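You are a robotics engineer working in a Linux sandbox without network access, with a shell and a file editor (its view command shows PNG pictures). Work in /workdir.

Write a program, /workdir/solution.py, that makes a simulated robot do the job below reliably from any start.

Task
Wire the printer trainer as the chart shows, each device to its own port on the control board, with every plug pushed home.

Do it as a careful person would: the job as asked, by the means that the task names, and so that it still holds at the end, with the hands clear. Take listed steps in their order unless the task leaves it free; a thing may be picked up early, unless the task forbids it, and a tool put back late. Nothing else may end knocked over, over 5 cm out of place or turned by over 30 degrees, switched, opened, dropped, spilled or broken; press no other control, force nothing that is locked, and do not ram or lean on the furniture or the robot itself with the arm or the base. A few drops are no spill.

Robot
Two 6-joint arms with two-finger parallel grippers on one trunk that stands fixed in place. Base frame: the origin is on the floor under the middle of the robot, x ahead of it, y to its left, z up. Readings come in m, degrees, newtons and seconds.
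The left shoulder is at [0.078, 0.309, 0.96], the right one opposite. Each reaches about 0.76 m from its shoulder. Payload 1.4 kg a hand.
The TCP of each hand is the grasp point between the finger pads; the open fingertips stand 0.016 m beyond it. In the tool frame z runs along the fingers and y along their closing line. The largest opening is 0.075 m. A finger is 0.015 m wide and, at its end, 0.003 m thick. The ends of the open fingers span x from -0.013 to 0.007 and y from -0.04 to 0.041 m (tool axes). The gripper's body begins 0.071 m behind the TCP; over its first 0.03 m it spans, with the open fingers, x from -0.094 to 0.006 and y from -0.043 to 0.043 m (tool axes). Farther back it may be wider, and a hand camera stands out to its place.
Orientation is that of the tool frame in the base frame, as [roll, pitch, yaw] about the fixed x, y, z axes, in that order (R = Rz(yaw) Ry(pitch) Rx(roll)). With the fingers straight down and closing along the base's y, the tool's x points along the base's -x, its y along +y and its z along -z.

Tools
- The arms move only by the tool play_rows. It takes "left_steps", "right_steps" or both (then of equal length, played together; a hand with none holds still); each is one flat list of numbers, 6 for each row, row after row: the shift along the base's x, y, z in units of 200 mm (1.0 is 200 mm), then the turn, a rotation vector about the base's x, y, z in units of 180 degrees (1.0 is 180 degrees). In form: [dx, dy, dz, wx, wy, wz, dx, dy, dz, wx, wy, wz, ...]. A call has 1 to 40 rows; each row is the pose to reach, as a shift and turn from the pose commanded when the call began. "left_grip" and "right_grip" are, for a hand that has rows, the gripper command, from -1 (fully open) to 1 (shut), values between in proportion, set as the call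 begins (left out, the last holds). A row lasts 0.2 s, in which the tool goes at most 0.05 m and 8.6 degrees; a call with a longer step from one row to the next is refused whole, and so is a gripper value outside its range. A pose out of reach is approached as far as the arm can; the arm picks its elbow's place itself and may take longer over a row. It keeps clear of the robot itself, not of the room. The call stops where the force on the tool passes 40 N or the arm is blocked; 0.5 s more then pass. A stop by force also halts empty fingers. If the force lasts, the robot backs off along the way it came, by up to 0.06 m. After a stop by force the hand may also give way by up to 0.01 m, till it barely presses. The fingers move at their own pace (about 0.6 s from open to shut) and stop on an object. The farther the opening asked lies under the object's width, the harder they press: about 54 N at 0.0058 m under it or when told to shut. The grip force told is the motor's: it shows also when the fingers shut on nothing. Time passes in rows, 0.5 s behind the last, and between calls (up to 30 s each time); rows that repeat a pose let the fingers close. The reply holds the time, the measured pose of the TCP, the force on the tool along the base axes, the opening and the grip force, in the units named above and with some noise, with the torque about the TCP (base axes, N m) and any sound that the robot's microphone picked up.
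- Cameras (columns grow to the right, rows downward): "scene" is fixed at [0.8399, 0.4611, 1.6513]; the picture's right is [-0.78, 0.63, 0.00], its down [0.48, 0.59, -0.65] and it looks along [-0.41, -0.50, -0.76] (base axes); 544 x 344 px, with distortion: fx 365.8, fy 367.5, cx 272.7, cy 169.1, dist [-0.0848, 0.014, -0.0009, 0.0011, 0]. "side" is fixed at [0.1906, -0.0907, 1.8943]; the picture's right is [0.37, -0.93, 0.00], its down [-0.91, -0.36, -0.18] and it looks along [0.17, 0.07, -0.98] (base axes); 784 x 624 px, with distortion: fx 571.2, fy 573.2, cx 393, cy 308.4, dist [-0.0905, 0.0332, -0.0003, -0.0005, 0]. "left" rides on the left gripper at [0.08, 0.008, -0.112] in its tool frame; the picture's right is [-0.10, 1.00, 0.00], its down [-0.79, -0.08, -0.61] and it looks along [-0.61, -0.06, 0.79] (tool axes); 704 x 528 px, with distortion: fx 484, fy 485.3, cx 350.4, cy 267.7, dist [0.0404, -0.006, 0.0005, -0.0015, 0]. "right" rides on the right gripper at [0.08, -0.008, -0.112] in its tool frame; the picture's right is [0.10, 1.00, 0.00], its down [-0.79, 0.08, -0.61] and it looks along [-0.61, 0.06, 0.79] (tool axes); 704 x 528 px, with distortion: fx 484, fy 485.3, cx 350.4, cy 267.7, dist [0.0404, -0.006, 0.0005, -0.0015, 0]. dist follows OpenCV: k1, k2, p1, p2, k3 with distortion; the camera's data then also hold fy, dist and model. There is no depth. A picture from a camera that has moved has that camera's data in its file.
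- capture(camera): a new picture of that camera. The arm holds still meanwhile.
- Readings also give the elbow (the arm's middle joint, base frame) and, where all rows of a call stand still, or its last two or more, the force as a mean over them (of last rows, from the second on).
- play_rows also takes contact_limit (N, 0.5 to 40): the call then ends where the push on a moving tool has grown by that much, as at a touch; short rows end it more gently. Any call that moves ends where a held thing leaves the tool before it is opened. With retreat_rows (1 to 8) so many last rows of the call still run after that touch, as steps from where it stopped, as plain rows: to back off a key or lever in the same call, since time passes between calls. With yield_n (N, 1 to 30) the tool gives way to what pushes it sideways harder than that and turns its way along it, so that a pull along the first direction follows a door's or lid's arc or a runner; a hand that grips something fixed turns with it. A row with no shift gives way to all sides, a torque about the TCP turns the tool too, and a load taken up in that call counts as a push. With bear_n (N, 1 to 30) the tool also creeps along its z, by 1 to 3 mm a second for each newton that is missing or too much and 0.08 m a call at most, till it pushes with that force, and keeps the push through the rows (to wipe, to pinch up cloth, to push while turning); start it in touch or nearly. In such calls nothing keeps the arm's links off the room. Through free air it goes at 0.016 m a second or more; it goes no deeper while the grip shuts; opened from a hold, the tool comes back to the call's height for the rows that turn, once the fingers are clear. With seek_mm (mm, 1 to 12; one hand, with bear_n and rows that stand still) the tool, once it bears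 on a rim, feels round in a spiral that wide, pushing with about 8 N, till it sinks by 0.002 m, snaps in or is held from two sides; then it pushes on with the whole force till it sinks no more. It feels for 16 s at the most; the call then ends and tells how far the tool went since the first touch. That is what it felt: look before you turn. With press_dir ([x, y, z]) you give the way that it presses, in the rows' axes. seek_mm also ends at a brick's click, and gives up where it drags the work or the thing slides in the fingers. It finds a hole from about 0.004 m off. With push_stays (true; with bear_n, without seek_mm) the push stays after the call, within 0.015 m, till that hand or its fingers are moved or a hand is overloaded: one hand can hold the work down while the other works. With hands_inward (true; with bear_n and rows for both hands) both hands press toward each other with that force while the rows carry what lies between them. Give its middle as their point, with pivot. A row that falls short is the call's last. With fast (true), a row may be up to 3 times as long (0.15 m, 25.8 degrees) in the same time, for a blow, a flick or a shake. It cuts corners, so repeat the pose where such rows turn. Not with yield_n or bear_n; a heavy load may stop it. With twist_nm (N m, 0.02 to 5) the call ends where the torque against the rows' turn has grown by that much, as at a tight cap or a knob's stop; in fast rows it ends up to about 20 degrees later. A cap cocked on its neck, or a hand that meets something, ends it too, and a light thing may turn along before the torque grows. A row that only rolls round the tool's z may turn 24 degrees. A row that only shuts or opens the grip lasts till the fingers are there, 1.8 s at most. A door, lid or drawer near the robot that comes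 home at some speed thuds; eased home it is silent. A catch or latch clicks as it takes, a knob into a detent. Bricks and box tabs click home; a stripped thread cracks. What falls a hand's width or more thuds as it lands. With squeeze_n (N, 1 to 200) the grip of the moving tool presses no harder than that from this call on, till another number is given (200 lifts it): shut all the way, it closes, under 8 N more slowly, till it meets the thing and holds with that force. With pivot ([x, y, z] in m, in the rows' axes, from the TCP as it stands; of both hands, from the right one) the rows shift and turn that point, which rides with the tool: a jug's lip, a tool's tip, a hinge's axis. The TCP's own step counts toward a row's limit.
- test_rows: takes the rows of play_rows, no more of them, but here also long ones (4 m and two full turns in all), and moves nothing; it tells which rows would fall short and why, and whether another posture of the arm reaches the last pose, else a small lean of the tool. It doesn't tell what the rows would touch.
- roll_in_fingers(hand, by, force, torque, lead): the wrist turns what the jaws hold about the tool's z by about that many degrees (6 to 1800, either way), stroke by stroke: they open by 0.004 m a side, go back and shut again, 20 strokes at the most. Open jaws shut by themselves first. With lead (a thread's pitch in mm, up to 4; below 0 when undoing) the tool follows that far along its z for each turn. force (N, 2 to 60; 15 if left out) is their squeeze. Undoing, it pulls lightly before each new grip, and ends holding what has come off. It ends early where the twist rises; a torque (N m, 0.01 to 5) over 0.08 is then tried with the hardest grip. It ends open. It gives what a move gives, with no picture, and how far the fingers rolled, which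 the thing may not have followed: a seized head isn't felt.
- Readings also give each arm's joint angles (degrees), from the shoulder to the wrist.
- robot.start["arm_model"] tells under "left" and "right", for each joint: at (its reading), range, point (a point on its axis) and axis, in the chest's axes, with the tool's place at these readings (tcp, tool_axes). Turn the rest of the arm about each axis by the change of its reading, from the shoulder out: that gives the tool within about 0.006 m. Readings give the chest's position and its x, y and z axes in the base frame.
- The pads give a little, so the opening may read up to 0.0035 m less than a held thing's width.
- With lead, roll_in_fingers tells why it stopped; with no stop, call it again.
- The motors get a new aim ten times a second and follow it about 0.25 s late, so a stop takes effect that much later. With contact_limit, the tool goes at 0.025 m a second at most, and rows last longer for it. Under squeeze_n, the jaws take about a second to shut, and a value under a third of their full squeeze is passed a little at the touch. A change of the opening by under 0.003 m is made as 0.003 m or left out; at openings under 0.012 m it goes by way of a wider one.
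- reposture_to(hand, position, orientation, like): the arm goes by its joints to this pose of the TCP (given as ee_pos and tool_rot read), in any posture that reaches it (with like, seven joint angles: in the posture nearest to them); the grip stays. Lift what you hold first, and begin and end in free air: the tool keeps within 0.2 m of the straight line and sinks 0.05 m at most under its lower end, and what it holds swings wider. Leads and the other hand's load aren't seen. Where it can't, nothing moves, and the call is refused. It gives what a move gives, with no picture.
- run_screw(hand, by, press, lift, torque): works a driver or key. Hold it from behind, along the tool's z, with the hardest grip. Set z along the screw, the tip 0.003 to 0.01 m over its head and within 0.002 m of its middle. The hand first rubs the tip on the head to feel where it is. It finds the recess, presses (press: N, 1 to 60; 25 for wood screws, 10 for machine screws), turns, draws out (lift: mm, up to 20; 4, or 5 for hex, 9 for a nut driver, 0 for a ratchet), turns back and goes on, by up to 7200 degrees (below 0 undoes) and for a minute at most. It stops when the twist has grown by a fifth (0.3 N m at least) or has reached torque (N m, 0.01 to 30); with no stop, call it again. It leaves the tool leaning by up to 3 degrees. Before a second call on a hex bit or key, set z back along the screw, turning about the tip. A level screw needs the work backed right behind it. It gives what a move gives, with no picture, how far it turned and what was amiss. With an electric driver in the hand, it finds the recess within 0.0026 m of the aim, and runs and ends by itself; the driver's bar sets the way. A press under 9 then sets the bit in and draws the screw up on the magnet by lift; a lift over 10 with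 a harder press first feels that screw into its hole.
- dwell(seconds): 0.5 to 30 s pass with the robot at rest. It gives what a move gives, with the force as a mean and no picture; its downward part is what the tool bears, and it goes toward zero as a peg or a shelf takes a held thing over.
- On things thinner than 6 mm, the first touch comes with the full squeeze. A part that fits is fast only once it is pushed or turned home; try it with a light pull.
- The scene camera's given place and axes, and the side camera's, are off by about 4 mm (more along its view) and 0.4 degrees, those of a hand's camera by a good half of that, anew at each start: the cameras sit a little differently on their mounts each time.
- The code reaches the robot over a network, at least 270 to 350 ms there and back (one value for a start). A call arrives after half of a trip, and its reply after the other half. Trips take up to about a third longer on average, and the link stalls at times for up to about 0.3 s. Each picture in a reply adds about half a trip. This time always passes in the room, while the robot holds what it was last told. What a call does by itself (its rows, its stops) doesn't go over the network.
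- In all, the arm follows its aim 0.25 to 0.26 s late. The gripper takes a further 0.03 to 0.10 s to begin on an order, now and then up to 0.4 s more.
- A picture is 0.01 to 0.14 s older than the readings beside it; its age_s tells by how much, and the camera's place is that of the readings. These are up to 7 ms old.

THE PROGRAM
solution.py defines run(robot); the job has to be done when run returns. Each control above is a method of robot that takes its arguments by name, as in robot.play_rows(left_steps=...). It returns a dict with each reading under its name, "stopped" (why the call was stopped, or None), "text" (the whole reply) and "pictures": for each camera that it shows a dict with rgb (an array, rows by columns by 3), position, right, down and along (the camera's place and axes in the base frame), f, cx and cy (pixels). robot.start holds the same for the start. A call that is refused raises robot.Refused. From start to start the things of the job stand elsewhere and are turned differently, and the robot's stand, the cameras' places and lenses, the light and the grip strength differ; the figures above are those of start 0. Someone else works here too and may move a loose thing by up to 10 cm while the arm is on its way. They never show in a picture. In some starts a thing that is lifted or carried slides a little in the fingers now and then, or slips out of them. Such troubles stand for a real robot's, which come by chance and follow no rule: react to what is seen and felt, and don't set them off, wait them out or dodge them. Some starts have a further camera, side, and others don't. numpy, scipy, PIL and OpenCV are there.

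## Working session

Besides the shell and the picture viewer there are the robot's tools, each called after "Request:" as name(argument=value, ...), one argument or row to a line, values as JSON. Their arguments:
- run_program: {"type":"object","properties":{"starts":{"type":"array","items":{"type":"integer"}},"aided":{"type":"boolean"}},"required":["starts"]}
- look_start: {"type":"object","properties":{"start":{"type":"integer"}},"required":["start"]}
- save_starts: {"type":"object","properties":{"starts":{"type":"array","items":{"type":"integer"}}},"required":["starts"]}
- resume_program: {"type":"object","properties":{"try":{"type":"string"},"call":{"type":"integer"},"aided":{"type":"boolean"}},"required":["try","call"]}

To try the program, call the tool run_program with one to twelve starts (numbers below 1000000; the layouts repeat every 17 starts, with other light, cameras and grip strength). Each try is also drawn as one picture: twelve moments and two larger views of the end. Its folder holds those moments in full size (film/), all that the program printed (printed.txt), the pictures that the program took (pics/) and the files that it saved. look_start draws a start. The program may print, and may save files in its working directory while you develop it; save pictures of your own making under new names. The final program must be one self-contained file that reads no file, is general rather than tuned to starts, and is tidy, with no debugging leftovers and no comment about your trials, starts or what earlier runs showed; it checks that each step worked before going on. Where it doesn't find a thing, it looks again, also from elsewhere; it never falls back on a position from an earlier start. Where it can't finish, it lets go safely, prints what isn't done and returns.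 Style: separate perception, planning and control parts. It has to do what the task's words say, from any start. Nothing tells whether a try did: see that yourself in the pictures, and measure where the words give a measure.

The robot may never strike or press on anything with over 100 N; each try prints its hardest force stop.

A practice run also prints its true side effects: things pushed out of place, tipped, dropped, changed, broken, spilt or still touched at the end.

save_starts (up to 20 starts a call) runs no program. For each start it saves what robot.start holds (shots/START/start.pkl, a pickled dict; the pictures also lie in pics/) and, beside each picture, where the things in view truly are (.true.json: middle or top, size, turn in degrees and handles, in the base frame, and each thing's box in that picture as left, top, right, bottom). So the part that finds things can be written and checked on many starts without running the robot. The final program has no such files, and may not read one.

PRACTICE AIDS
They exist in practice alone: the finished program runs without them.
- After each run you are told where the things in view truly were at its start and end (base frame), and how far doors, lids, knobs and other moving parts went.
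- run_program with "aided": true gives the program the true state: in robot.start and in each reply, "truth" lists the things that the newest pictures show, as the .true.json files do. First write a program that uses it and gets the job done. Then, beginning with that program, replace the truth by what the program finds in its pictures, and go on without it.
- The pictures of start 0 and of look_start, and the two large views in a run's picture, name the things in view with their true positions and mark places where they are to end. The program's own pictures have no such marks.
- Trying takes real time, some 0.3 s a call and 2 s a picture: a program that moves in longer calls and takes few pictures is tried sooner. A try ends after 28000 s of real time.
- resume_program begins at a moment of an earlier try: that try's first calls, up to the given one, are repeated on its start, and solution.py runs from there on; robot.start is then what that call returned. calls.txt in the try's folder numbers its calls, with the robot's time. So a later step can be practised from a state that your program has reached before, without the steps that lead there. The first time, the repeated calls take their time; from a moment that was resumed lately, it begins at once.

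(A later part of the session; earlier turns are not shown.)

```bash
cd /workdir; cat src/g_task.py
```

```text
# ========================================================================================== TASK

FREE_HEIGHT, CARRYING_HEIGHT = 0.16, 0.125
MOST_ROUNDS = 70


def bell(points, middle, width):
    """A normal density over the table."""
    return np.exp(-0.5 * (norm((points - middle)[:, :2], axis=1) / width) ** 2) / width ** 2


def wiggle(pushes, across):
    """Forces that push down while they circle."""
    return np.outer(pushes, -UP) + across * level(np.arange(len(pushes)) * np.pi / 3)


class Job:
    """Wires the trainer, one plug a round, with one arm at a time."""

    def __init__(self, robot):
        self.robot, self.scene = robot, Scene()
        self.arms = [Arm(robot, hand) for hand in ('right', 'left')]
        self.arm = None  # the one at work
        self.hold = None  # what it holds
        self.sights = []  # the pictures of this round
        self.before = []  # the loose plugs as they lay when a lead was begun
        self.spent = []  # tool poses from which nothing came since the last plug went home
        self.phantoms = []  # places where a plug seemed to be and was not
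        self.sweeps = 0

    # ------------------------------------------------------------------------------------ getting about

    def relief(self, without=None):
        return self.scene.relief([plug for plug in self.scene.loose if plug is not without])

    def room(self):
        return Room(self.arm.calibration, self.relief())

    def use(self, arm):
        if arm is not self.arm:
            self.park()
            self.arm = arm

    def park(self):
        """Draws the working arm back to its own side."""
        if self.arm is not None:
            side, room = 1 if self.arm.hand == 'left' else -1, self.room()
            postures = grid(side * np.arange(50, -21, -5), [-5], [85], [84], [90], [-20 * side]) * DEG
            free = (room.clearance(self.arm.calibration.tool(postures), FULL_OPENING) > 0) & room.arm_clear(postures)
            self.arm.travel(room.relief, postures[free.argmax()], FREE_HEIGHT, hold=0)
            self.arm = None

    def look(self):
        return self.arm.look(self.scene, self.hold)

    def view(self, spots, earlier, arms=None, facing=UP):
        """Takes the picture that tells most of these spots."""
        relief, plans = self.relief(), []
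        for arm in arms or self.arms:
            posture, worth = plan_view(Room(arm.calibration, relief), arm.blank, spots, earlier, arm.q, facing)
            plans.append((worth * (1 if arm is self.arm else 0.6), arm, posture))
        worth, arm, posture = max(plans, key=lambda plan: plan[0])
        if worth == 0:
            raise Setback('no camera can be brought to bear')
        self.use(arm)
        arm.travel(relief, posture, FREE_HEIGHT)
        if abs(arm.gap - LOOKING_GAP) > 3 * MM:
            arm.jaws(LOOKING_GAP)
        if any('pop' in other.heard for other in self.arms):
            raise Setback('a plug has come out')
        return self.look()

    def bring(self, tool):
        """Carries the held plug to a tool pose, and comes down on it from above."""
        arm = self.arm
        change = offset(tool, arm.tool())
        if norm(change[:2]) < 35 * MM and norm(change[3:]) < 30 * DEG:
            arm.rise(max(change[2], 0) + 8 * MM, hold=0)
            arm.line(shifted(tool, (max(-change[2], 0) + 8 * MM) * UP), hold=0)
        else:
            arm.travel(self.relief(), shifted(tool, 16 * MM * UP), CARRYING_HEIGHT, hold=0)
        arm.line(tool, 5 * MM)
        arm.relax()

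    def crowding(self, points):
        return crowding(self.sights, points)

    # ------------------------------------------------------------------------------------ finding things

    def locate_trainer(self):
        views = [View(picture) for picture in self.robot.start['pictures'].values()]
        for arm, inward in itertools.product(self.arms, (0.3, 0.7, 1.1)):
            if find_trainer(views) is None:
                home, side = arm.q, 1 if arm.hand == 'left' else -1
                arm.follow([np.array([-side * inward, 0, 1.3, 1.3, np.pi / 2, 0])])
                views.append(arm.capture())
                arm.follow([home])
        trainer = find_trainer(views)
        if trainer is None:
            raise Setback('the trainer was not found')
        for arm in self.arms:
            arm.calibration = Calibration(arm.kinematics, trainer, arm.mount)

    def calibrate(self, arm):
        """Looks at the trainer from several sides, so that the arm learns where it truly is."""
        spots, sights = np.array([socket.mouth + 8 * MM * UP for socket in self.scene.sockets]), []
        while arm.calibration.pictures < 4:
            if len(sights) == 10:
                raise Setback(f'the {arm.hand} camera does not make out the trainer')
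            sights.append(self.view(spots, sights, [arm]))
        return [sight for sight in sights if sight.view.registered][1:]

    def locate_chart(self):
        spots, sights = grid([0.19, 0.26], np.linspace(-0.2, 0.2, 9), [0.05]), []
        scene, known = self.scene, self.scene.chart
        for _ in range(4):
            sights.append(self.view(spots, sights, facing=-level(0.0)))
            scene.chart = find_chart(sights)
            if scene.chart is not None:
                return
            scene.chart = known

    def check_sockets(self, sights):
        """Notes which sockets hold a plug, looking again at those that the pictures leave in doubt."""
        for _ in range(6):
            empty = Scene()
            fresh = [Evidence(sight.view, sight.white, empty) for sight in sights]
            unseen = [socket for socket in self.scene.sockets if len(showing_best(fresh, socket.mouth + 10 * MM * UP)) < 2]
            if not unseen:
                break
            sights = sights + [self.view(np.array([socket.mouth + 30 * MM * UP for socket in unseen]), sights)]
        for socket in self.scene.sockets:
            socket.quality = quality = seated_quality(socket, fresh)
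            if quality is not None:
                socket.filled = quality > (0.2 if socket.filled else 0.5)

    def note_plugs(self, colour, places, relief):
        """Finds the loose plugs of a colour in this round's pictures, and forgets those that are gone."""
        open_sockets = sum(not socket.filled and socket.colour == colour for socket in self.scene.sockets)
        plugs = find_plugs(colour, self.sights, places, relief, open_sockets)
        for plug in plugs:
            plug.quality *= 0.5 ** sum(norm(plug.middle() - place) < 12 * MM for place in self.phantoms)

        def settled(old):
            return (any(norm(old.middle() - plug.middle()) < 12 * MM for plug in plugs)
                    or len(showing_best(self.sights, old.middle())) > 1 and norm(places - old.middle(), axis=1).min() < 8 * MM)

        self.scene.loose = [old for old in self.scene.loose if old.colour != colour or not settled(old)] + plugs
        return plugs

    def first_survey(self):
        relief = self.scene.relief()
        places = resting_places(relief, np.array([-0.22, -0.42]), np.array([0.24, 0.42]), 22 * MM)
        for side in (1, -1):
            spots = grid(np.linspace(-0.17, 0.17, 12), side * np.linspace(0.22, 0.31, 4), [8 * MM])
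            for _ in range(3):
                self.sights.append(self.view(spots, self.sights))
        for colour in COLOURS:
            self.note_plugs(colour, places, relief)

    def search(self, colour, sockets, anchor):
        """Looks round for plugs that may go into the sockets; with an anchor, for the other end of its lead."""
        relief, self.sights = self.scene.relief(), []
        places = resting_places(relief, *TABLE, 45 * MM)
        known = sorted((plug for plug in self.scene.loose if plug.colour == colour),
                       key=lambda plug: min(norm(plug.middle() - socket.mouth) for socket in ([anchor] if anchor else sockets)))
        known = [plug for plug in known if norm(plug.middle() - known[0].middle()) < 0.2]
        prior = 0.15 * bell(places, 0 * UP, 0.3) + sum(bell(places, plug.middle(), 0.03) / len(known) for plug in known)
        if anchor is not None:
            prior += 1.5 * bell(places, anchor.mouth, 0.11)
            near = norm(places - anchor.mouth, axis=1) < CABLE_LENGTH + 0.04
            places, prior = places[near], prior[near]
        votes, focus = np.zeros(len(places)), None
        for count in range(1, 13):
            spots = focus.solid() + 6 * MM * UP if focus else draw_spots(places, prior * np.exp(np.clip(4 * votes, -3, 4)))
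            self.sights.append(self.view(spots, self.sights))
            votes += blob_votes(self.sights[-1], colour, places)
            if count > 1:
                plugs = self.note_plugs(colour, places, relief)
                plugs = plugs if anchor is None else self.mates(anchor, plugs, relief, count)
                sure = [plug for plug in plugs if plug.quality > (1.3 if count < 8 else 0.8)
                        and len(showing_best(self.sights, plug.middle())) > 1]
                if sure:
                    return sure
                focus = plugs[0] if plugs and focus is None else None
        raise Setback(f'no loose {colour} plug was found')

    def mates(self, anchor, plugs, relief, views):
        """The plug that is the other end of the lead in the anchor socket, if it can be told yet."""
        loose = sum(not socket.filled and socket.colour == anchor.colour for socket in self.scene.sockets)
        if loose == 1 or not plugs:
            return plugs
        odds = mate_odds(anchor, plugs, self.before, self.sights, relief)
        best, second = np.sort(np.r_[odds, -1])[:-3:-1]
        counted = sum(plug.colour == anchor.colour for plug in self.scene.loose) == loose
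        return [plugs[odds.argmax()]] if best - second > 7 - 0.5 * views - 2 * counted and best > 0 else []

    # ------------------------------------------------------------------------------------ handling a plug

    def bias(self, tools):
        """Cost of trying again what has not worked."""
        return sum(1.5 * np.exp(-(norm(tools[:, :3, 3] - other[:3, 3], axis=1) / 0.025) ** 2
                                - (norm(tools[:, :3, :3] - other[:3, :3], axis=(1, 2)) / 0.6) ** 2) for other in self.spent)

    def choose_grasp(self, plugs, sockets, anchor):
        """The cheapest of the grasps that either arm could make: (arm, plug, grasp)."""
        relief = self.scene.relief()
        for colour in COLOURS:
            places = np.concatenate([resting_places(relief, plug.middle() - 0.06, plug.middle() + 0.06, 30 * MM) for plug in plugs])
            if colour != plugs[0].colour:
                self.note_plugs(colour, places, relief)
        options = []
        for plug, arm in itertools.product(plugs, self.arms):
            course = Trail(plug.frame, plug.colour, self.sights, relief, 0.16).course()
            grasp = self.best_grasp(arm, plug, course, sockets, anchor, self.bias)
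            if grasp is not None:
                options.append((grasp.cost + 0.3 * (arm is not self.arm), arm, plug, grasp))
        if not options:
            raise Setback('no hand can get at the plug')
        return min(options, key=lambda option: option[0])[1:]

    def best_grasp(self, arm, plug, course, sockets, anchor, bias):
        """A grasp by the plug's body or, failing that, by its cable's course."""
        room, rest = Room(arm.calibration, self.relief(plug)), [sight.without([plug]) for sight in self.sights]
        outlook, best = Outlook(room, plug, sockets, anchor), None
        for cable in (None, *cable_stretches(course)):
            grasp = plan_grasp(room, plug, course, outlook, lambda points: crowding(rest, points), bias, cable)
            if grasp is not None and (best is None or grasp.cost < best.cost):
                best = grasp
            if best is not None and best.cost < outlook.relaying + 3:
                break
        return best

    def refind(self, plug, sight):
        """The plug in a picture from close by, where the hand may have pushed it by its cable."""
        sight = sight.without([other for other in self.scene.loose if other is not plug])
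        seen, relief = realign_plug(plug, sight), self.relief(plug)
        if seen.quality > 0.45:
            return seen
        places = resting_places(relief, plug.middle() - 0.08, plug.middle() + 0.08, 30 * MM)
        found = [other for other in find_plugs(plug.colour, [sight], places, relief, 1) if other.quality > seen.quality + 0.2]
        if not found and seen.quality < 0.2:
            self.phantoms.append(plug.middle())
            raise Setback('the plug is not where it was seen')
        return found[0] if found else seen

    def approach(self, plug, grasp, sockets, anchor):
        """Brings the open fingers just over a plug, following it if it shifts; gives the plug and its grasp."""
        arm, room, height = self.arm, Room(self.arm.calibration, self.relief(plug)), 32 * MM
        arm.travel(room.relief, grasp.above(height), FREE_HEIGHT, opening=grasp.opening)
        for _ in range(0 if grasp.by_cable else 7):
            arm.relax()
            seen, now = self.refind(plug, self.look()), arm.tool()
            self.scene.loose[self.scene.loose.index(plug)] = seen
            plug, shift, turned = seen, seen.middle() - plug.middle(), not np.allclose(seen.frame[:3, :3], plug.frame[:3, :3])
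            grasp.tool = shifted(grasp.tool, shift)
            if turned or abs(shift @ now[:3, 1]) > 6 * MM or room.clearance(grasp.tool, grasp.opening) < -3 * MM:
                grasp = self.best_grasp(arm, plug, plug_tail(plug.frame)[None], sockets, anchor,
                                        lambda tools: 2 * norm(tools[:, :3, :3] - now[:3, :3], axis=(1, 2)))
                if grasp is None or norm(offset(grasp.tool, now)[3:]) > 50 * DEG:
                    raise Setback('the plug has turned away')
                height = 22 * MM
                arm.line(shifted(now, max(grasp.tool[2, 3] + height - now[2, 3], 0) * UP), hold=0, opening=grasp.opening)
            elif height < 10 * MM and norm(shift) < 6 * MM:
                return plug, grasp
            else:
                height = 6 * MM
            arm.line(grasp.above(height), 6 * MM)
        if not grasp.by_cable:
            raise Setback('the plug keeps shifting')
        arm.line(grasp.above(6 * MM), 6 * MM)
        return plug, grasp

    def take(self, plug, grasp):
        """Closes the fingers on a plug or its cable and lifts it; tells whether the hold may do for seating it."""
        arm = self.arm
        arm.lower(PINCH, carry(grasp.above(-1.5 * MM), [PINCH])[0], 1.3 * MM, 3, 3)
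        arm.relax()
        arm.jaws(0, 20, 6)
        least, most = (1.5 * MM, 6 * MM) if grasp.by_cable else (10 * MM, np.hypot(plug_width(plug.colour), PLUG_THICKNESS))
        if not least < arm.gap < most:
            arm.jaws(grasp.opening)
            raise Setback('the fingers did not close on the plug')
        self.hold = replace(grasp.hold, gauged=True)
        self.scene.loose.remove(plug)
        arm.rise(0.035, opening=0, squeeze_n=200)
        if grasp.by_cable or self.hold.angle < 0:
            return False
        self.inspect(self.look())
        return True

    def inspect(self, sight, gap=None):
        """Sees how the plug sits in the fingers."""
        arm, hold = self.arm, self.hold
        if arm.gap < PLUG_THICKNESS - 4 * MM:
            raise Setback('the plug has slipped out')
        misfits = abs(arm.gap + PAD_GIVE - np.array([plug_width(hold.colour), PLUG_THICKNESS]))
        hold, quality = follow_hold(replace(hold, sideways=misfits.argmin() == 1), sight, gap)
        self.quality = quality
        if quality < 0.2 or hold.angle < SEATING_RANGE[1] and misfits.min() > 1.2 * MM:
            raise Setback('the plug does not sit well in the fingers')
        self.hold = hold

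    def gauge(self, floor):
        """Sets the nose down on the floor below it, which tells how far the plug stands out of the fingers."""
        arm, nose = self.arm, corners(*nose_box(self.hold.colour))
        if not (arm.sink(carry(arm.tool(), [self.hold.tip()])[0, 2] - floor + 14 * MM) or arm.sink(16 * MM)):
            raise Setback('the plug met no ground')
        sight = self.look()
        arm.unload()
        if carry(sight.view.tool, finger_points(arm.gap, FINGERTIPS, 4))[:, 2].min() < floor + 1.5 * MM:
            raise Setback('the plug is too deep in the fingers')
        self.inspect(sight, lambda frames: carry(frames, nose)[..., 2].min(1) - floor + 1 * MM)

    def pivot(self, sockets, anchor):
        """Tips the plug in the fingers by pushing its nose against an edge of the trainer."""
        arm, room = self.arm, self.room()
        start = arm.tool()[:3, 3]
        cost, socket, angle = plan_tipping(room, self.hold, sockets, start)
        more, wall = plan_pivot(room, self.hold, angle, start, socket, anchor, self.crowding, self.bias)
        if not np.isfinite(cost + more) or self.hold.angle > 105 * DEG:
            raise Setback('this hand cannot get the plug to its socket')
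        self.spent.append(wall.cornered(self.hold, self.hold.angle, tipping_lean(self.hold.angle, self.hold.angle)))
        self.bring(shifted(self.spent[-1], wall.normal * 9 * MM + 7 * MM * UP))
        self.inspect(self.look())
        felt = self.feel_corner(wall)
        if felt is not None:
            arm.jaws(0, 1, 4)
            try:
                self.swivel(felt, angle)
            finally:
                arm.jaws(0)
        arm.line(shifted(arm.tool(), wall.normal * 18 * MM + 6 * MM * UP), hold=1)
        if felt is not None:
            self.gauge(wall.foot[2])

    def feel_corner(self, wall):
        """Sets the nose down and slides it up to a wall; gives the wall as it was felt, or None if it was missed."""
        arm, hold = self.arm, self.hold
        goal = wall.cornered(hold, hold.angle, tipping_lean(hold.angle, hold.angle))
        apart, above, force = np.array([[9, 9, 9, 5, 0, 0, 0], [3, 0, -3, -3, -3, -5, -8], [0, 0, 0, 1, 2.5, 3.5, 3.5]])
        arm.shove(shifted(goal, (np.outer(apart, wall.normal) + np.outer(above, UP)) * MM), hold.tip(), np.outer(force, -wall.normal))
        apart, above = wall.gaps(arm.tool(), hold, hold.angle)
        if abs(apart) > 10 * MM or abs(above - 1 * MM) > 7 * MM:
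            return None
        return replace(wall, foot=wall.foot + apart * wall.normal + above * UP)

    def swivel(self, wall, goal):
        """Pushes the lightly held plug's nose against the wall, stroke by stroke, till the plug is at an angle.

        Each stroke slides the nose up the wall, which helps it round, and then sets it down again.  The wrist is
        a soft spring: what a stroke falls short tells how much force was missing.
        """
        arm, hold, angle = self.arm, self.hold, self.hold.angle
        angles, lifts = np.arange(angle + 15 * DEG, goal - 30 * DEG, -DEG), np.array([0, 1, 2, 2.5, 2.5, -2, -5]) * MM
        for stage, force in ((goal + 22 * DEG, 4.0), (goal, 2.2)):
            for _ in range(7):
                if angle < stage + 3 * DEG:
                    break
                steps = np.linspace(angle, max(angle - 12 * DEG, stage), 4)[[0, 1, 2, 3, 3, 3, 3]]
                tools = wall.cornered(hold, steps, tipping_lean(hold.angle, steps))
                arm.shove(shifted(tools, np.outer(lifts, UP)), self.hold.tip(), -force * wall.normal)
                angle = angles[abs(wall.gaps(arm.tool(), hold, angles)[0]).argmin()]
                self.hold = hold.turned(angle)
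                force = np.clip(force + WRIST_RATE * 24 * MM * (angle - steps[-1]), 1, 6)

    def insert(self, sockets, anchor):
        """Tries to push the plug home; gives the socket that it went into, or None if it has to be tipped anew."""
        arm, room, missed = self.arm, self.room(), []
        for _ in range(8):
            if not self.hold.gauged and self.hold.angle < SEATING_RANGE[1] + 8 * DEG:
                tool, floor = plan_touch(room, self.hold, arm.tool(), anchor, self.crowding, self.bias)
                self.spent.append(tool)
                self.bring(shifted(tool, 10 * MM * UP))
                self.gauge(floor)
            if self.hold.angle > SEATING_RANGE[1] + 4 * DEG * bool(missed):
                return None
            if self.hold.angle < SEATING_RANGE[0]:
                raise Setback('the plug is tipped too far to be seen well')
            cost, socket, seat = plan_seat(room, self.hold, sockets, arm.tool()[:3, 3], missed[1:])
            if not np.isfinite(cost):
                raise Setback('this hand cannot get the plug to its socket')
            if len(missed) > 1:
                self.sweep(seat)
            self.bring(shifted(Entry(self.hold, seat).landing, 5 * MM * UP))
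            self.inspect(self.look())
            if not self.hold.gauged:
                continue
            entered = False
            arm.hears('snap')
            with suppress(Setback):  # a stop on force is as good an end of a push as any
                entered = self.enter(socket, Entry(self.hold, seat))
                if entered:
                    self.push_home(socket)
            arm.unload()
            if arm.hears('snap'):
                return socket
            missed.append(seat)
            self.hold.gauged = entered and len(missed) % 2 == 1
        raise Setback('the plug does not go in')

    def sweep(self, seat):
        """Brushes the nose over a mouth, to clear it of any cable."""
        self.sweeps += 1
        ends = plan_sweep(self.room(), self.hold, seat, self.sweeps)
        if ends is not None:
            self.bring(ends[0])
            self.arm.shove(nudged(ends[0], np.outer(np.arange(1, 8) / 7, offset(ends[1], ends[0]))), PINCH, 0 * UP)

    def enter(self, socket, entry):
        """Sets the nose's corner into the mouth, draws it into the hole's corner and stands the plug up there."""
        arm = self.arm
        arm.lower(entry.corner, carry(entry.landing, [entry.corner])[0], 0.8 * MM, 3, beyond=0.3 * DEG)
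        arm.press(arm.q, entry.corner, np.outer([0, 0, 0, 1, 2, 3, 3.2], entry.way) - 3.5 * UP)
        off = (carry(arm.tool(), [entry.corner]) - carry(entry.tools[0], [entry.corner]))[0]
        if abs(off).max() > 7 * MM:
            return False
        tools = shifted(entry.tools[1:], off - np.outer(np.linspace(1, 3.5, 6), MM * UP))
        arm.shove(tools, entry.corner, np.outer(np.linspace(2.6, 1, 6), entry.way) - 5 * UP)
        return abs(self.tip_from(socket)[:2]).max() < 4.5 * MM

    def tip_from(self, socket):
        return carry(self.arm.tool(), [self.hold.tip()])[0] - socket.mouth

    def push_home(self, socket):
        """Presses the plug down with a wiggle until it snaps; once more, after letting it settle in looser fingers."""
        arm, tip = self.arm, self.hold.tip()
        for settle in (False, True):
            if settle:
                arm.play(arm.q, hold=2)
                arm.jaws(0, 1, 4)
                try:
                    arm.press(arm.q, tip, wiggle([2] * 7, 2))
                finally:
                    arm.jaws(0)
            touching, sunk = arm.q, self.tip_from(socket)[2]
            for pushes in ([5, 7, 8, 9, 10, 11, 12], [14, 16, 18, 20, 22, 24, 26, 28, 28], [12, 3]):
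                arm.press(touching, tip, wiggle(pushes, 2 * (pushes[-1] > 3)))
                off = self.tip_from(socket)
                if 'snap' in arm.heard or abs(off[:2]).max() > 4 * MM + 0.2 * MM * pushes[-1] or off[2] < sunk - 14 * MM:
                    return
            if off[2] > sunk - 0.8 * MM and sunk > -1 * MM:
                return

    def let_go(self):
        width, self.hold = self.arm.gap, None
        self.arm.jaws(max(width + 8 * MM, 18 * MM))
        self.arm.rise(0.04, 10 * MM, hold=0)

    def lay_down(self, sockets, anchor):
        """Lays the held plug where it can be taken well next time."""
        arm, room, hold = self.arm, self.room(), self.hold
        start, rooms = arm.tool()[:3, 3], [Room(other.calibration, room.relief) for other in self.arms]
        aimed = pinched(hold.colour, 75 * DEG, hold.sideways)
        takers = [taker for taker in rooms if np.isfinite(plan_tipping(taker, aimed, sockets, start)[0])]
        tool = plan_rest(room, hold, start, takers, sockets, anchor, self.crowding, self.bias)
        if tool is not None and arm.gap > 1.5 * MM:
            self.spent.append(tool)
            with suppress(Setback):
                arm.travel(room.relief, shifted(tool, 8 * MM * UP), CARRYING_HEIGHT)
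                arm.sink(11 * MM)
            arm.unload()
        self.scene.loose.append(Plug(hold.colour, arm.tool() @ hold.frame()))
        self.let_go()

    # ------------------------------------------------------------------------------------ the rounds

    def next_task(self):
        """The sockets that the next plug may go into, and the socket that holds its lead's other end, if any."""
        for pair in self.scene.connections:
            if pair[0].filled != pair[1].filled:
                empty, anchor = sorted(pair, key=lambda socket: socket.filled)
                return [empty], anchor
        ports = [port for port, _ in self.scene.connections if not port.filled]
        return [port for port in ports if port.colour == ports[0].colour], None

    def round(self, sockets, anchor):
        """Finds a plug, takes it, and pushes it home or else lays it down somewhere better."""
        if anchor is None and sockets[0].colour != 'black':
            self.locate_chart()
        arm, plug, grasp = self.choose_grasp(self.search(sockets[0].colour, sockets, anchor), sockets, anchor)
        if anchor is None:
            self.before = [other for other in self.scene.loose if other.colour == plug.colour and other is not plug]
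        self.use(arm)
        self.spent.append(grasp.tool)
        plug, grasp = self.approach(plug, grasp, sockets, anchor)
        try:
            for _ in range(4 * self.take(plug, grasp)):
                socket = self.insert(sockets, anchor)
                if socket is not None:
                    socket.filled, self.spent, self.phantoms = True, [], []
                    self.let_go()
                    return
                self.pivot(sockets, anchor)
        finally:
            if self.hold is not None:
                self.lay_down(sockets, anchor)

    def prepare(self):
        self.sights = []
        for arm in self.arms:
            self.sights += self.calibrate(arm)
        self.locate_chart()
        self.check_sockets(self.sights)
        self.first_survey()

    def work(self):
        self.locate_trainer()
        prepared = checked = False
        for _ in range(MOST_ROUNDS):
            try:
                checked &= not any([arm.hears('pop') for arm in self.arms])
                if not prepared:
                    self.prepare()
                    prepared = checked = True
                if not checked or not self.next_task()[0]:
                    self.check_sockets([])
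                    checked = True
                sockets, anchor = self.next_task()
                if not sockets:
                    return
                self.round(sockets, anchor)
            except Setback as setback:
                print(f'Trying again, as {setback}.')

    def finish(self):
        if self.hold is not None:
            self.let_go()
        self.park()


def run(robot):
    job = Job(robot)
    for step in (job.work, job.finish):
        try:
            step()
        except (Setback, robot.Refused) as setback:
            print(f'Stopped, as {setback}.')
    missing = [socket.name for socket in job.scene.sockets if not socket.filled]
    print('Not done: no plug in ' + ', '.join(missing) + '.' if missing else 'All plugs are home.')
```

```bash
cd /workdir; cat src/e_planning.py
```

```text
# ====================================================================================== PLANNING
# ---------------------------------------------------------------------------------------- free room

PARTITION = -0.56  # the hands keep left of this y
STAND = np.array([0.14, 0.845])  # the robot's own stand reaches to this x and z of the base frame
HAND_BULK = np.r_[grid(np.linspace(-94, 6, 6), np.linspace(-43, 43, 5), [-71]), grid([-94, 6], [-43, 0, 43], [-101]),
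                  grid([64, 96], [-22, 0, 22], [-96, -128]), grid([-100, -44, 12], [-55, 0, 55], [-140, -210])] * MM
PALM, CAMERA = np.array([[[-94, -43, -250], [6, 43, -71]], [[0, -22, -250], [96, 22, -96]]]) * MM
FINGERTIPS, FINGER_SHANKS = np.array([16, 9, 2]) * MM, np.array([-6, -14, -26, -40, -55]) * MM
LOOKING_GAP = 13 * MM  # hides little of a picture and cannot pinch a cable


def finger_points(gap, heights, count):
    """Points on both faces of both fingers, at these values of the tool's z."""
    thick, back = (np.interp(-heights, -FINGER[:, 0], FINGER[:, k]) for k in (1, 2))
    return np.concatenate([np.c_[FINGER_EDGE + part * (back - FINGER_EDGE), side * (gap / 2 + face * thick), heights]
                           for part, side, face in grid(np.linspace(0, 1, count), [-1, 1], [0, 1])])


class Room:
    """Where one arm can go."""

    def __init__(self, calibration, relief):
        self.calibration, self.relief = calibration, relief

    def clearance(self, tools, gap):
        """How far the hand could sink from these poses."""
        bulk = carry(tools, HAND_BULK)
        heights = [self.relief.clearance(carry(tools, finger_points(gap, FINGERTIPS, 4)), 2 * MM).min(-1),
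                   self.relief.clearance(carry(tools, finger_points(gap, FINGER_SHANKS, 6)), 4 * MM).min(-1) - 2 * MM,
                   self.relief.clearance(bulk, 12 * MM).min(-1) - 10 * MM]
        return np.where(bulk[..., 1].min(-1) > PARTITION, np.min(heights, 0), -1)

    def arm_clear(self, q):
        """Whether the arm's links are clear of the room, and its hand of the robot's stand and shoulder."""
        kinematics = self.calibration.kinematics
        skeleton = kinematics.skeleton(q)
        hand = carry(kinematics.forward(q), np.r_[HAND_BULK, finger_points(45 * MM, FINGERTIPS[:1], 2)])
        joints = carry(inv(self.calibration.place()), skeleton[..., 1:, :])
        return (((joints[..., 1] > PARTITION + 0.04) & (self.relief.clearance(joints, 0.05) > 0.05)).all(-1)
                & (norm(np.maximum(hand[..., ::2] - STAND, 0), axis=-1).min(-1) > 0.045)
                & (norm(hand - skeleton[..., :1, :], axis=-1).min(-1) > 0.06))

    def strain(self, tools):
        """Cost of tool poses: it grows toward the joints' limits, and is infinite out of reach."""
        q = self.calibration.posture(tools)
        reached, q = ~np.isnan(q[..., 0]), np.nan_to_num(q)
        low, high = self.calibration.kinematics.limits
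        spare = np.minimum(np.minimum(q - low, high - q).min(-1), (q[..., 2] - 20 * DEG) / 2)
        return np.where(reached & self.arm_clear(q), 1.5 * ramp(spare, 16 * DEG, 3 * DEG) ** 2, np.inf)

    def hidden(self, tools, points):
        """Whether something stands between the hand's camera and each point."""
        ways = unit((tools @ self.calibration.mount())[:, :3, 3] - points)
        line = points[:, None] + ways[:, None] * np.arange(24, 80, 5)[:, None] * MM
        return self.relief.clearance(line, 4 * MM).min(1) < 0


# ---------------------------------------------------------------------------------------- paths

def bent(kinematics, q, places):
    """Postures near q with the pinch at these places; the tool tilts only where a joint has no more travel."""
    low, high = kinematics.limits + [[2 * DEG], [-2 * DEG]]
    low[2] = 20 * DEG
    goal, weights = pose(places, kinematics.forward(q)[:, :3, :3]), np.repeat([1, 0.04], 3)
    for _ in range(12):
        miss = offset(goal, kinematics.forward(q) @ pose(PINCH)) * weights
        slope, free = kinematics.jacobian(q, PINCH) * weights[:, None], np.ones(q.shape, bool)
        for _ in range(2):
            moving = np.swapaxes(slope, 1, 2) * free[..., None]
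            step = np.linalg.solve(moving @ np.swapaxes(moving, 1, 2) + 1e-5 * np.eye(6), moving @ miss[..., None])[..., 0]
            free &= ~((q <= low) & (step < 0) | (q >= high) & (step > 0))
        q = np.clip(q + step / np.maximum(abs(step).max(1, keepdims=True) / 0.25, 1), low, high)
    return q


def plan_path(room, start, goal, height, gap):
    """Postures that lead straight up to a height, across, and straight down to the goal."""
    kinematics, trainer = room.calibration.kinematics, room.calibration.place()
    ends = (kinematics.forward(np.array([start, goal])) @ pose(PINCH))[:, :3, 3]
    middle = carry(inv(trainer), ends).mean(0)
    options = []
    for extra, detour in ((0, 0), (0, 0.08), (0.04, 0.04), (0.04, 0.16), (0.1, 0.1), (0.1, 0.24)):
        tops = np.maximum(ends, [-9, -9, TABLE_HEIGHT + height + extra])
        places, progress = [], []
        for end, top, part in zip(ends, tops, (0, 1)):
            count = int(np.ceil((top - end)[2] / 0.022))
            places.append(np.linspace(end, top, count + 1)[1:])
            progress.append(np.full(count, part))
        count = 1 + int(max(norm(tops[1] - tops[0]) / 0.036, abs(goal - start).max() / 0.11))
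        parts = np.arange(1, count + 1) / count
        aside = trainer[:3, :3] @ unit(([-0.3, 0, 0] - middle) * [1, 1, 0]) * detour
        across = tops[0] + np.outer(parts, tops[1] - tops[0]) + np.outer(np.sin(parts * np.pi), aside)
        places = np.r_[places[0], across, places[1][-2::-1]]
        progress = np.r_[progress[0], parts, progress[1][1:]]
        path = bent(kinematics, start + np.outer(progress, goal - start), places)
        crossing = path[(progress > 0) & (progress < 1)]
        free = (room.clearance(room.calibration.tool(crossing), gap) * room.arm_clear(crossing)).min() if count > 1 else 1
        options.append((free, path))
        if free > 0.03:
            break
    free, path = max(options, key=lambda option: option[0])
    if free <= 0:
        raise Setback('there is no clear way for the hand')
    return np.r_[path[abs(path - goal).max(1) > 0.3 * DEG], [goal]]


# ---------------------------------------------------------------------------------------- views

VIEWPOINTS = grid(np.arange(-0.2, 0.21, 0.05), np.arange(-0.45, 0.46, 0.05), [0.14, 0.19],
                  np.arange(-120, 121, 30) * DEG, np.array([-35, -12, 8, 28]) * DEG)


def plan_view(room, blank, spots, earlier, posture, facing=UP):
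    """The posture whose picture tells most of the spots that the earlier ones have not; also its worth.

    blank is a view of this arm's camera, with the fingers masked; the spots are best seen from where they are facing.
    """
    tools = pose(VIEWPOINTS[:, :3], hand_turn(*VIEWPOINTS[:, 3:].T))
    tools = tools[norm(VIEWPOINTS[:, :2] - np.median(spots[:, :2], 0), axis=1) < 0.4]
    tools = tools[room.strain(tools) < 1]
    tools = tools[room.clearance(tools, LOOKING_GAP) > 0.045]
    if not len(tools):
        return None, 0.0
    cameras = tools @ room.calibration.mount()
    middle = cv2.erode(packed(blank.clear), np.ones((41, 41), np.uint8))
    toward = cameras[:, None, :3, 3] - spots
    ways = unit(toward)
    worth = sample(middle, blank.pixels(carry(inv(cameras), spots))) * (0.25 / norm(toward, axis=-1)) ** 1.3
    worth *= ramp(ways @ facing, 0.2, 0.8)
    for reach in (15 * MM, 35 * MM):
        worth *= np.where(room.relief.clearance(spots + reach * ways) > 0, 1, 0.3)
    for sight in earlier:
        angle = np.arccos(np.clip((ways * unit(sight.eye - spots)).sum(-1), -1, 1))
        worth *= np.where(sight.shows(spots), 0.8 * ramp(angle, 3 * DEG, 45 * DEG), 1)
    landmarks = np.array([socket.mouth for pair in make_connections() for socket in pair] + list(corners(*PLATE)[1::2]))
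    shown = sample(middle, blank.pixels(carry(inv(cameras), landmarks))).sum(1)
    postures = room.calibration.posture(tools)
    worth = worth.mean(1) * (0.6 + 0.4 * ramp(shown, 0, 4)) * np.exp(-0.08 * abs(postures - posture).max(1))
    return postures[worth.argmax()], worth.max()


def draw_spots(places, weights, count=100):
    """Places drawn evenly by their weights."""
    total = np.cumsum(weights)
    return places[np.searchsorted(total, (np.arange(count) + 0.5) / count * total[-1])]


# ---------------------------------------------------------------------------------------- seats

SEATING_ANGLES, SEATING_RANGE = np.array([18, 24, 30]) * DEG, np.array([8, 36]) * DEG


def pinched(colour, angle, sideways):
    """A hold as it is aimed for."""
    return Hold(colour, PINCH + 4.5 * MM * about(1, angle)[:, 2], angle, sideways)


class Entry:
    """How a held plug goes into its seat corner first, which finds the hole from millimetres away."""

    def __init__(self, hold, seat):
        upright = shifted(seat @ inv(hold.frame()), NOSE_LENGTH * UP)
        ahead = unit(upright[:3, 0] * [1, 1, 0]) * (-1 if hold.angle > 5 * DEG else 1)
        aside = np.cross(UP, ahead)
        ways = np.array([ahead, aside * np.sign(aside @ [-1, -0.1, 0])])
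        halves = abs(ways @ seat[:3, :3]) @ nose_box(hold.colour)[1]
        corner = pose(seat[:3, 3] + halves @ ways)
        tilts = np.outer(np.linspace(1, 0, 7), np.arcsin(0.9 * MM / halves) @ np.cross(UP, ways))
        self.tools = corner @ pose(turn=rotation(tilts)) @ inv(corner) @ upright  # as it is stood up on the corner
        self.corner = (inv(upright) @ corner)[:3, 3]  # in the tool frame
        self.way = ways.sum(0)  # from the hole's middle to that corner
        self.landing = shifted(self.tools[0], -np.minimum(halves + 0.3 * MM, 4.5 * MM) @ ways)


def plan_seat(room, hold, sockets, start, shunned=()):
    """The best way to push a held plug into one of the sockets: (cost, socket, the plug's pose there)."""
    options = list(itertools.product(sockets, (np.pi / 2, -np.pi / 2)))
    seats = np.array([seated(*option) for option in options])
    tools = seats @ inv(hold.frame())
    landings = np.array([Entry(hold, seat).landing for seat in seats])
    costs = room.strain(tools) + room.strain(shifted(landings, 0.025 * UP)) + 12 * norm(seats[:, :3, 3] - start, axis=1)
    costs += np.where(np.minimum(*room.clearance(np.array([tools, landings]), hold.width())) > 0, 0, np.inf)
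    costs += 0.8 * room.hidden(landings, seats[:, :3, 3])
    costs += [0.7 * sum(np.allclose(seat, other) for other in shunned) for seat in seats]
    return costs.min(), options[costs.argmin()][0], seats[costs.argmin()]


def plan_sweep(room, hold, seat, count):
    """Two tool poses between which the held plug's nose brushes over a mouth; the way differs with the count."""
    upright = shifted(seat @ inv(hold.frame()), (NOSE_LENGTH + 1.5 * MM) * UP)
    ways = level(np.roll([0, 90, 180, 270, 45, 225, 135, 315], -count) * DEG)
    ends = shifted(np.broadcast_to(upright, (2, 8, 4, 4)), np.array([-ways, ways]) * 17 * MM)
    usable = (np.isfinite(room.strain(ends)) & (room.clearance(ends, hold.width()) > 0)).all(0)
    return ends[:, usable.argmax()] if usable.any() else None


def plan_tipping(room, hold, sockets, start):
    """To which angle a held plug had best be tipped: (cost of seating it then, socket, angle)."""
    plans = [plan_seat(room, hold.turned(angle), sockets, start) for angle in SEATING_ANGLES]
    costs = np.array([plan[0] for plan in plans]) + [0.3, 0, 0.5]
    best = costs.argmin()
    return costs[best] + np.minimum(costs - min(costs[best], 99), 1.5).mean(), plans[best][1], SEATING_ANGLES[best]


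# ---------------------------------------------------------------------------------------- pivots

TETHER = 0.235  # how far a plug may be taken from the socket that holds its lead's other end


def plug_outline(colour):
    """Points along the long edges of a plug's nose and the front of its body."""
    return np.concatenate([grid(*box.T[:2], heights * MM) for box, heights in
                           ((nose_box(colour), np.arange(0, 9)), (body_box(colour), np.arange(-10, 1)))])


@dataclass
class Wall:
    """A spot on an upright edge of the plate or the board; fields may hold many."""
    foot: np.ndarray
    normal: np.ndarray
    height: np.ndarray
    heading: np.ndarray  # of the hand that pushes a plug against it

    def __getitem__(self, index):
        return Wall(self.foot[index], self.normal[index], self.height[index], self.heading[index])

    def gaps(self, tools, hold, angle):
        """How far the held plug, swivelled to an angle, is from this wall and from the floor."""
        frames = tools @ hold.frame(np.multiply.outer(angle - hold.angle, [0, 0, 0, 1]))
        points = carry(frames, plug_outline(hold.colour)) - self.foot[..., None, :]
        lowest = points[..., 2].min(-1)
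        below_top = points[..., 2] < (lowest + self.height)[..., None]
        return np.where(below_top, (points * self.normal[..., None, :]).sum(-1), np.inf).min(-1), lowest

    def cornered(self, hold, angle, lean):
        """Tool poses with the held plug, swivelled to an angle, touching both this wall and the floor."""
        tools, way = pose(self.foot, hand_turn(self.heading, lean)), level(self.heading)
        apart, above = self.gaps(tools, hold, angle)
        return shifted(tools, -way * (apart / (way * self.normal).sum(-1))[..., None] - above[..., None] * UP)


def tipping_lean(start, angle):
    """The hand's lean when a plug has been tipped from one angle to another: first the plug stands up, then the hand."""
    return np.maximum(-np.clip(start - 42 * DEG, 0, 35 * DEG), np.minimum(26 * DEG - angle, 10 * DEG))


def make_walls():
    rows = []
    for box in (PLATE, BOARD):
        (near, right, floor), (far, left, top) = box
        xs, ys = np.arange(near + 15 * MM, far - 14 * MM, 15 * MM), np.arange(right + 15 * MM, left - 14 * MM, 15 * MM)
        rows += [grid(x, y, [floor], [way], [top - floor], np.array([-15, 0, 15]) * DEG)
                 for x, y, way in ((xs, [left], np.pi / 2), (xs, [right], -np.pi / 2), ([far], ys, 0))]
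    rows = np.vstack(rows)
    return Wall(rows[:, :3], level(rows[:, 3]), rows[:, 4], rows[:, 3] + rows[:, 5])


WALLS = make_walls()


def plan_pivot(room, hold, angle, start, socket, anchor, crowding, bias):
    """The best spot for tipping a held plug to an angle on its way to a socket: (cost, wall)."""
    ways = level(WALLS.heading)
    first, last = (WALLS.cornered(hold, stage, tipping_lean(hold.angle, stage)) for stage in (hold.angle, angle))
    first, last = shifted(first, ways * 6 * MM + 2 * MM * UP), shifted(last, ways * -3 * MM + 1 * MM * UP)
    costs = room.strain(first) + room.strain(last) + bias(first) + 20 * (1 - (ways * WALLS.normal).sum(1))
    costs += 8 * norm(WALLS.foot - start, axis=1) + 2 * norm(WALLS.foot - socket.mouth, axis=1) + 0.5 * (WALLS.foot[:, 2] > 0)
    if anchor is not None:
        span = norm((WALLS.foot + ways * 25 * MM - anchor.mouth)[:, :2], axis=1)
        costs += np.where(span < TETHER + 0.02, 2 * ramp(span, TETHER - 0.04, TETHER + 0.02), np.inf)
    usable = np.flatnonzero(np.isfinite(costs))
    walls = WALLS[usable]
    run_up = walls.foot[:, None] + (grid(np.arange(8, 40, 6), [-8, 0, 8], [3]) * MM) @ np.swapaxes(about(2, walls.heading), 1, 2)
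    tail = carry(first[usable] @ hold.frame(), corners(*body_box(hold.colour)))
    free = np.min([room.clearance(first[usable], hold.width()), room.clearance(last[usable], hold.width()),
                   room.relief.clearance(run_up[:, 3:9]).min(1), room.relief.clearance(tail, 2 * MM).min(1) + 10 * MM], 0)
    costs[usable] += np.where(free > 1 * MM, ramp(free, 3 * MM, 1 * MM) + 3 * crowding(run_up).mean(1), np.inf)
    return costs.min(), WALLS[costs.argmin()]


# ---------------------------------------------------------------------------------------- grasps

RELAYING_COST = 6.0  # of having to lay a plug down elsewhere and take it anew


@dataclass
class Grasp:
    tool: np.ndarray
    hold: Hold
    opening: float
    cost: float
    by_cable: bool

    def above(self, height):
        """The tool's pose before it, drawn back as steeply as the fingers' plane allows."""
        return shifted(self.tool, height * unit(UP - self.tool[2, 1] * self.tool[:3, 1]))


class Outlook:
    """What it will cost one arm to get a plug into one of the sockets, by how it has taken hold of it."""
    ANGLES = np.array([15, 23, 31]) * DEG

    def __init__(self, room, plug, sockets, anchor):
        start = plug.middle()
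        self.relaying = RELAYING_COST + 12 * min(norm(socket.mouth - start) for socket in sockets)
        self.direct, self.pivoted = {}, {}
        for sideways in (False, True):
            seats = [plan_seat(room, pinched(plug.colour, angle, sideways), sockets, start) for angle in self.ANGLES]
            self.direct[sideways] = np.array([seat[0] for seat in seats]) + [0.8, 0.5, 0.8]
            hold = pinched(plug.colour, 75 * DEG, sideways)
            cost, socket, angle = plan_tipping(room, hold, sockets, start)
            more, _ = plan_pivot(room, hold, angle, start, socket, anchor, lambda points: 0 * points[..., 0], lambda tools: 0)
            self.pivoted[sideways] = cost + 0.3 + 0.7 * more

    def cost(self, angle, sideways):
        nearest = abs(angle[:, None] - self.ANGLES).argmin(1)
        direct = np.where(sideways, self.direct[True][nearest], self.direct[False][nearest])
        pivoted = np.where(sideways, self.pivoted[True], self.pivoted[False]) + 1.5 * ramp(angle, 75 * DEG, 100 * DEG)
        costs = np.select([angle < 12 * DEG, angle < 33 * DEG, angle < 100 * DEG], [np.inf, direct, pivoted], np.inf)
        return np.minimum(costs, self.relaying + ramp(abs(abs(angle) - 75 * DEG), 15 * DEG, 75 * DEG))


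def hand_turns(frame):
    """Ways of holding the hand over a long thing with this pose; also their leans and rolls."""
    flat = frame[:3, 2] if abs(frame[2, 2]) < 0.85 else frame[:3, 0]
    lattice = grid(bearing(flat) + np.arange(0, 360, 12) * DEG, np.arange(-35, 36, 10) * DEG, np.arange(-30, 31, 15) * DEG)
    return hand_turn(*lattice.T), lattice[:, 1], lattice[:, 2]


def brushing(tools, gap, course):
    """How surely the hand, coming down to these poses, would push a plug away by its cable (0 to 1)."""
    points = (course[:, None] - np.arange(0, 0.05, 0.008)[:, None] * UP).reshape(-1, 3)
    local = carry(inv(tools), points)
    x, y, z = np.moveaxis(local, -1, 0)
    thick, back = (np.interp(-z, -FINGER[:, 0], FINGER[:, k]) for k in (1, 2))
    across = abs(y) - gap / 2
    depths = [np.min([FINGER[0, 0] - z, FINGER_EDGE - x, x - back, across, thick - across], 0) + 2 * MM]
    depths += [np.minimum(local - low, high - local).min(-1) + 8 * MM for low, high in (PALM, CAMERA)]
    touch = ramp(np.max(depths, 0), -3 * MM, 3 * MM) * (1 + ramp(np.max(depths[1:], 0), 10 * MM, 50 * MM))
    return (touch.reshape(len(tools), len(course), -1).max(2) * np.exp(-np.arange(len(course)) * Trail.STEP / 0.3)).max(1)


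def plan_grasp(room, plug, course, outlook, crowding, bias, cable=None):
    """The best grasp of a plug by its body, or by the stretch of its cable with the given pose; else None.

    bias(tools) adds costs of the caller's own.
    """
    frame = plug.frame if cable is None else cable
    turns, leans, rolls = hand_turns(frame)
    axes = np.swapaxes(turns, 1, 2) @ frame[:3, :3]
    skew, faces = np.arcsin(np.minimum(abs(axes[:, 1, 2]), 1)), abs(axes[:, 1, :2])
    angle, sideways = np.arctan2(axes[:, 0, 2], axes[:, 2, 2]), faces[:, 0] > faces[:, 1]
    # A plug that is twisted till the fingers meet it across its diagonal jams there.
    diagonal = np.arctan2(PLUG_THICKNESS, plug_width(plug.colour))
    twist = np.arctan2(faces.min(1), faces.max(1)) / np.where(sideways, np.pi / 2 - diagonal, diagonal) * (cable is None)
    if cable is None:
        middle, width, depth = plug.middle(), plug_width(plug.colour), 7.5 * MM
        tools = pose(middle, turns) @ pose(-PINCH - 4.5 * MM * about(1, angle)[..., 2])
        costs = outlook.cost(angle, sideways) + 0.5 * sideways
    else:
        width, depth = 2 * CABLE_RADIUS, 9 * MM
        tools = pose(cable[:3, 3], turns) @ pose([2 * MM, 0, -6 * MM])
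        costs = outlook.relaying + 1.5 + 30 * norm(cable[:3, 3] - plug.middle()) + ramp(abs(abs(angle) - 80 * DEG), 0, 60 * DEG)
    costs = costs + (skew / (20 * DEG)) ** 2 + (twist / 0.5) ** 2 + abs(rolls) + 0.3 * abs(leans - 15 * DEG)
    usable = np.flatnonzero((skew < 27 * DEG) & (twist < 0.75))
    costs[usable] += room.strain(tools[usable])
    usable = usable[np.isfinite(costs[usable])]
    grasps = []
    spans = abs(axes[usable, 1]) @ [PLUG_THICKNESS, width, BODY_LENGTH / 2] if cable is None else width
    for opening in width + np.array([24, 16, 9]) * MM if len(usable) else ():
        extra = 2 * ramp((opening - spans) / 2, 10 * MM, 1 * MM) ** 2
        lift = np.maximum(1 * MM - np.minimum(*(room.clearance(tools[usable], gap) for gap in (opening, width + 3 * MM))), 0)
        lifted = shifted(tools[usable], lift[:, None] * UP)
        swept = np.concatenate([finger_points(gap, FINGERTIPS, 3) for gap in np.linspace(opening, width + 6 * MM, 3)])
        total = (costs[usable] + extra + np.where(lift < depth, 1.5 * ramp(lift, depth - 4 * MM, depth), np.inf)
                 + room.strain(shifted(lifted, [0, 0, 0.035])) + 4 * crowding(carry(lifted, swept)).mean(1) + bias(lifted)
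                 + 2.5 * brushing(lifted, opening, course))
        best, index = total.argmin(), usable[total.argmin()]
        hold = Hold(plug.colour, carry(inv(lifted[best]), [plug.middle()])[0] * [1, 0, 1], angle[index], bool(sideways[index]))
        grasps.append(Grasp(lifted[best], hold, opening, total[best], cable is not None))
    return min((grasp for grasp in grasps if np.isfinite(grasp.cost)), key=lambda grasp: grasp.cost, default=None)


def cable_stretches(course):
    """Poses of stretches of a cable near its plug, with z toward the plug."""
    if len(course) < 18:
        return []
    ways = unit(course[:-2] - course[2:])
    return pose(course[1:-1], plug_turn(bearing(ways), np.arcsin(-ways[:, 2])))[[1, 3, 5, 8, 11, 15]]


# ---------------------------------------------------------------------------------------- places to set a plug down

def plan_touch(room, hold, tool, anchor, crowding, bias):
    """The tool's pose, turned as it is, with the held plug's nose on a bare flat spot nearby; also the spot's height."""
    tip = carry(tool, [hold.tip()])[0]
    spots = grid(np.arange(-0.2, 0.15, 0.008), np.arange(-0.32, 0.32, 0.008), [0])
    spots[:, 2] = -room.relief.clearance(spots)
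    rings = spots[:, None] + np.concatenate([level(np.arange(8) * np.pi / 4) * radius for radius in (6 * MM, 14 * MM)])
    bare = (abs(room.relief.clearance(rings)).max(1) < 1 * MM) & (~within(spots, PLATE) | (spots[:, 0] < 0))
    if anchor is not None:
        bare &= norm((spots - anchor.mouth)[:, :2], axis=1) < TETHER + 0.03
    spots, rings = spots[bare], rings[bare]
    tools = shifted(pose(spots - tip) @ tool, 1 * MM * UP)
    fingers = carry(tools, finger_points(hold.width(), FINGERTIPS, 4))[..., 2].min(1) - spots[:, 2]
    costs = room.strain(tools) + 12 * norm(spots - tip, axis=1) + 5 * crowding(rings + 2 * MM * UP).mean(1) + bias(tools)
    costs += np.where(room.clearance(tools, hold.width()) > fingers - 1 * MM, 0, np.inf)
    if not np.isfinite(costs).any():
        raise Setback('there is no bare spot to gauge the plug on')
    return tools[costs.argmin()], spots[costs.argmin(), 2]


def plan_rest(room, hold, start, takers, sockets, anchor, crowding, bias):
    """The tool's pose for laying a held plug where one of the takers (rooms) can grasp it well; else None."""
    spots = grid(np.arange(-0.172, 0.17, 0.02), np.arange(-0.38, 0.39, 0.02), [0])
    floors = -room.relief.clearance(spots)
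    flat = (-room.relief.clearance(spots, 16 * MM) < floors + 1 * MM) & (floors < BOARD[1, 2] + 1 * MM)
    spots = spots + (floors + PLUG_THICKNESS / 2 + 1 * MM)[:, None] * UP
    costs = (6 * norm(spots - start, axis=1) + 6 * np.min([norm(spots - socket.mouth, axis=1) for socket in sockets], 0)
             + 4 * crowding(spots[:, None] + grid(*[np.arange(-24, 25, 8)] * 2, [-4]) * MM).mean(1)
             + 2.5 * ramp(spots[:, 0], -0.12, -0.18) + 1.5 * ~within(spots, PLATE, 15 * MM) * within(spots, PLATE))
    if anchor is not None:
        flat &= norm((spots - anchor.mouth)[:, :2], axis=1) < TETHER + 0.03
    index, directions = grid(np.flatnonzero(flat), np.arange(0, 360, 20) * DEG).T
    spots, costs, ways = spots[index.astype(int)], costs[index.astype(int)], level(directions)
    if anchor is None:
        loop = spots[:, None] + grid([-0.1, -0.17], [-0.045, 0.045], [0]) @ np.swapaxes(about(2, directions), 1, 2)
        costs += (3 * ~within(loop, TABLE) + 0.8 * within(loop, PLATE) + 3 * (room.relief.clearance(loop, 0.02) < -0.07)).sum(1)
    else:
        costs += 1 - (ways * unit(spots - anchor.mouth)).sum(1)
    lean = np.clip(np.sign(hold.angle) * np.pi / 2 - hold.angle, -35 * DEG, 25 * DEG)
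    tools = pose(spots, hand_turn(directions + np.pi * (hold.angle > 0), lean)) @ pose(-hold.middle)
    costs += room.strain(tools) + bias(tools)
    usable = np.argsort(costs)[:min(np.isfinite(costs).sum(), 3500)]
    if not len(usable):
        return None
    tools, spots, directions = tools[usable], spots[usable], directions[usable]
    solid = Plug(hold.colour, hold.frame()).solid()
    lift = 1 * MM - np.minimum(room.clearance(tools, 28 * MM), room.relief.clearance(carry(tools, solid)).min(1))
    costs = costs[usable] + 150 * np.maximum(lift, 0)
    grasps = pose(spots + 2 * MM * UP, hand_turn(directions + np.pi + np.array([[-20], [0], [20]]) * DEG, 5 * DEG)) @ pose(-PINCH)
    if takers:
        costs += np.min([2 * np.minimum(taker.strain(grasps) + 9 * (taker.clearance(grasps, 32 * MM) < -2 * MM), 1.5).sum(0)
                         for taker in takers], 0)
    return shifted(tools[costs.argmin()], max(lift[costs.argmin()], 0) * UP)
```

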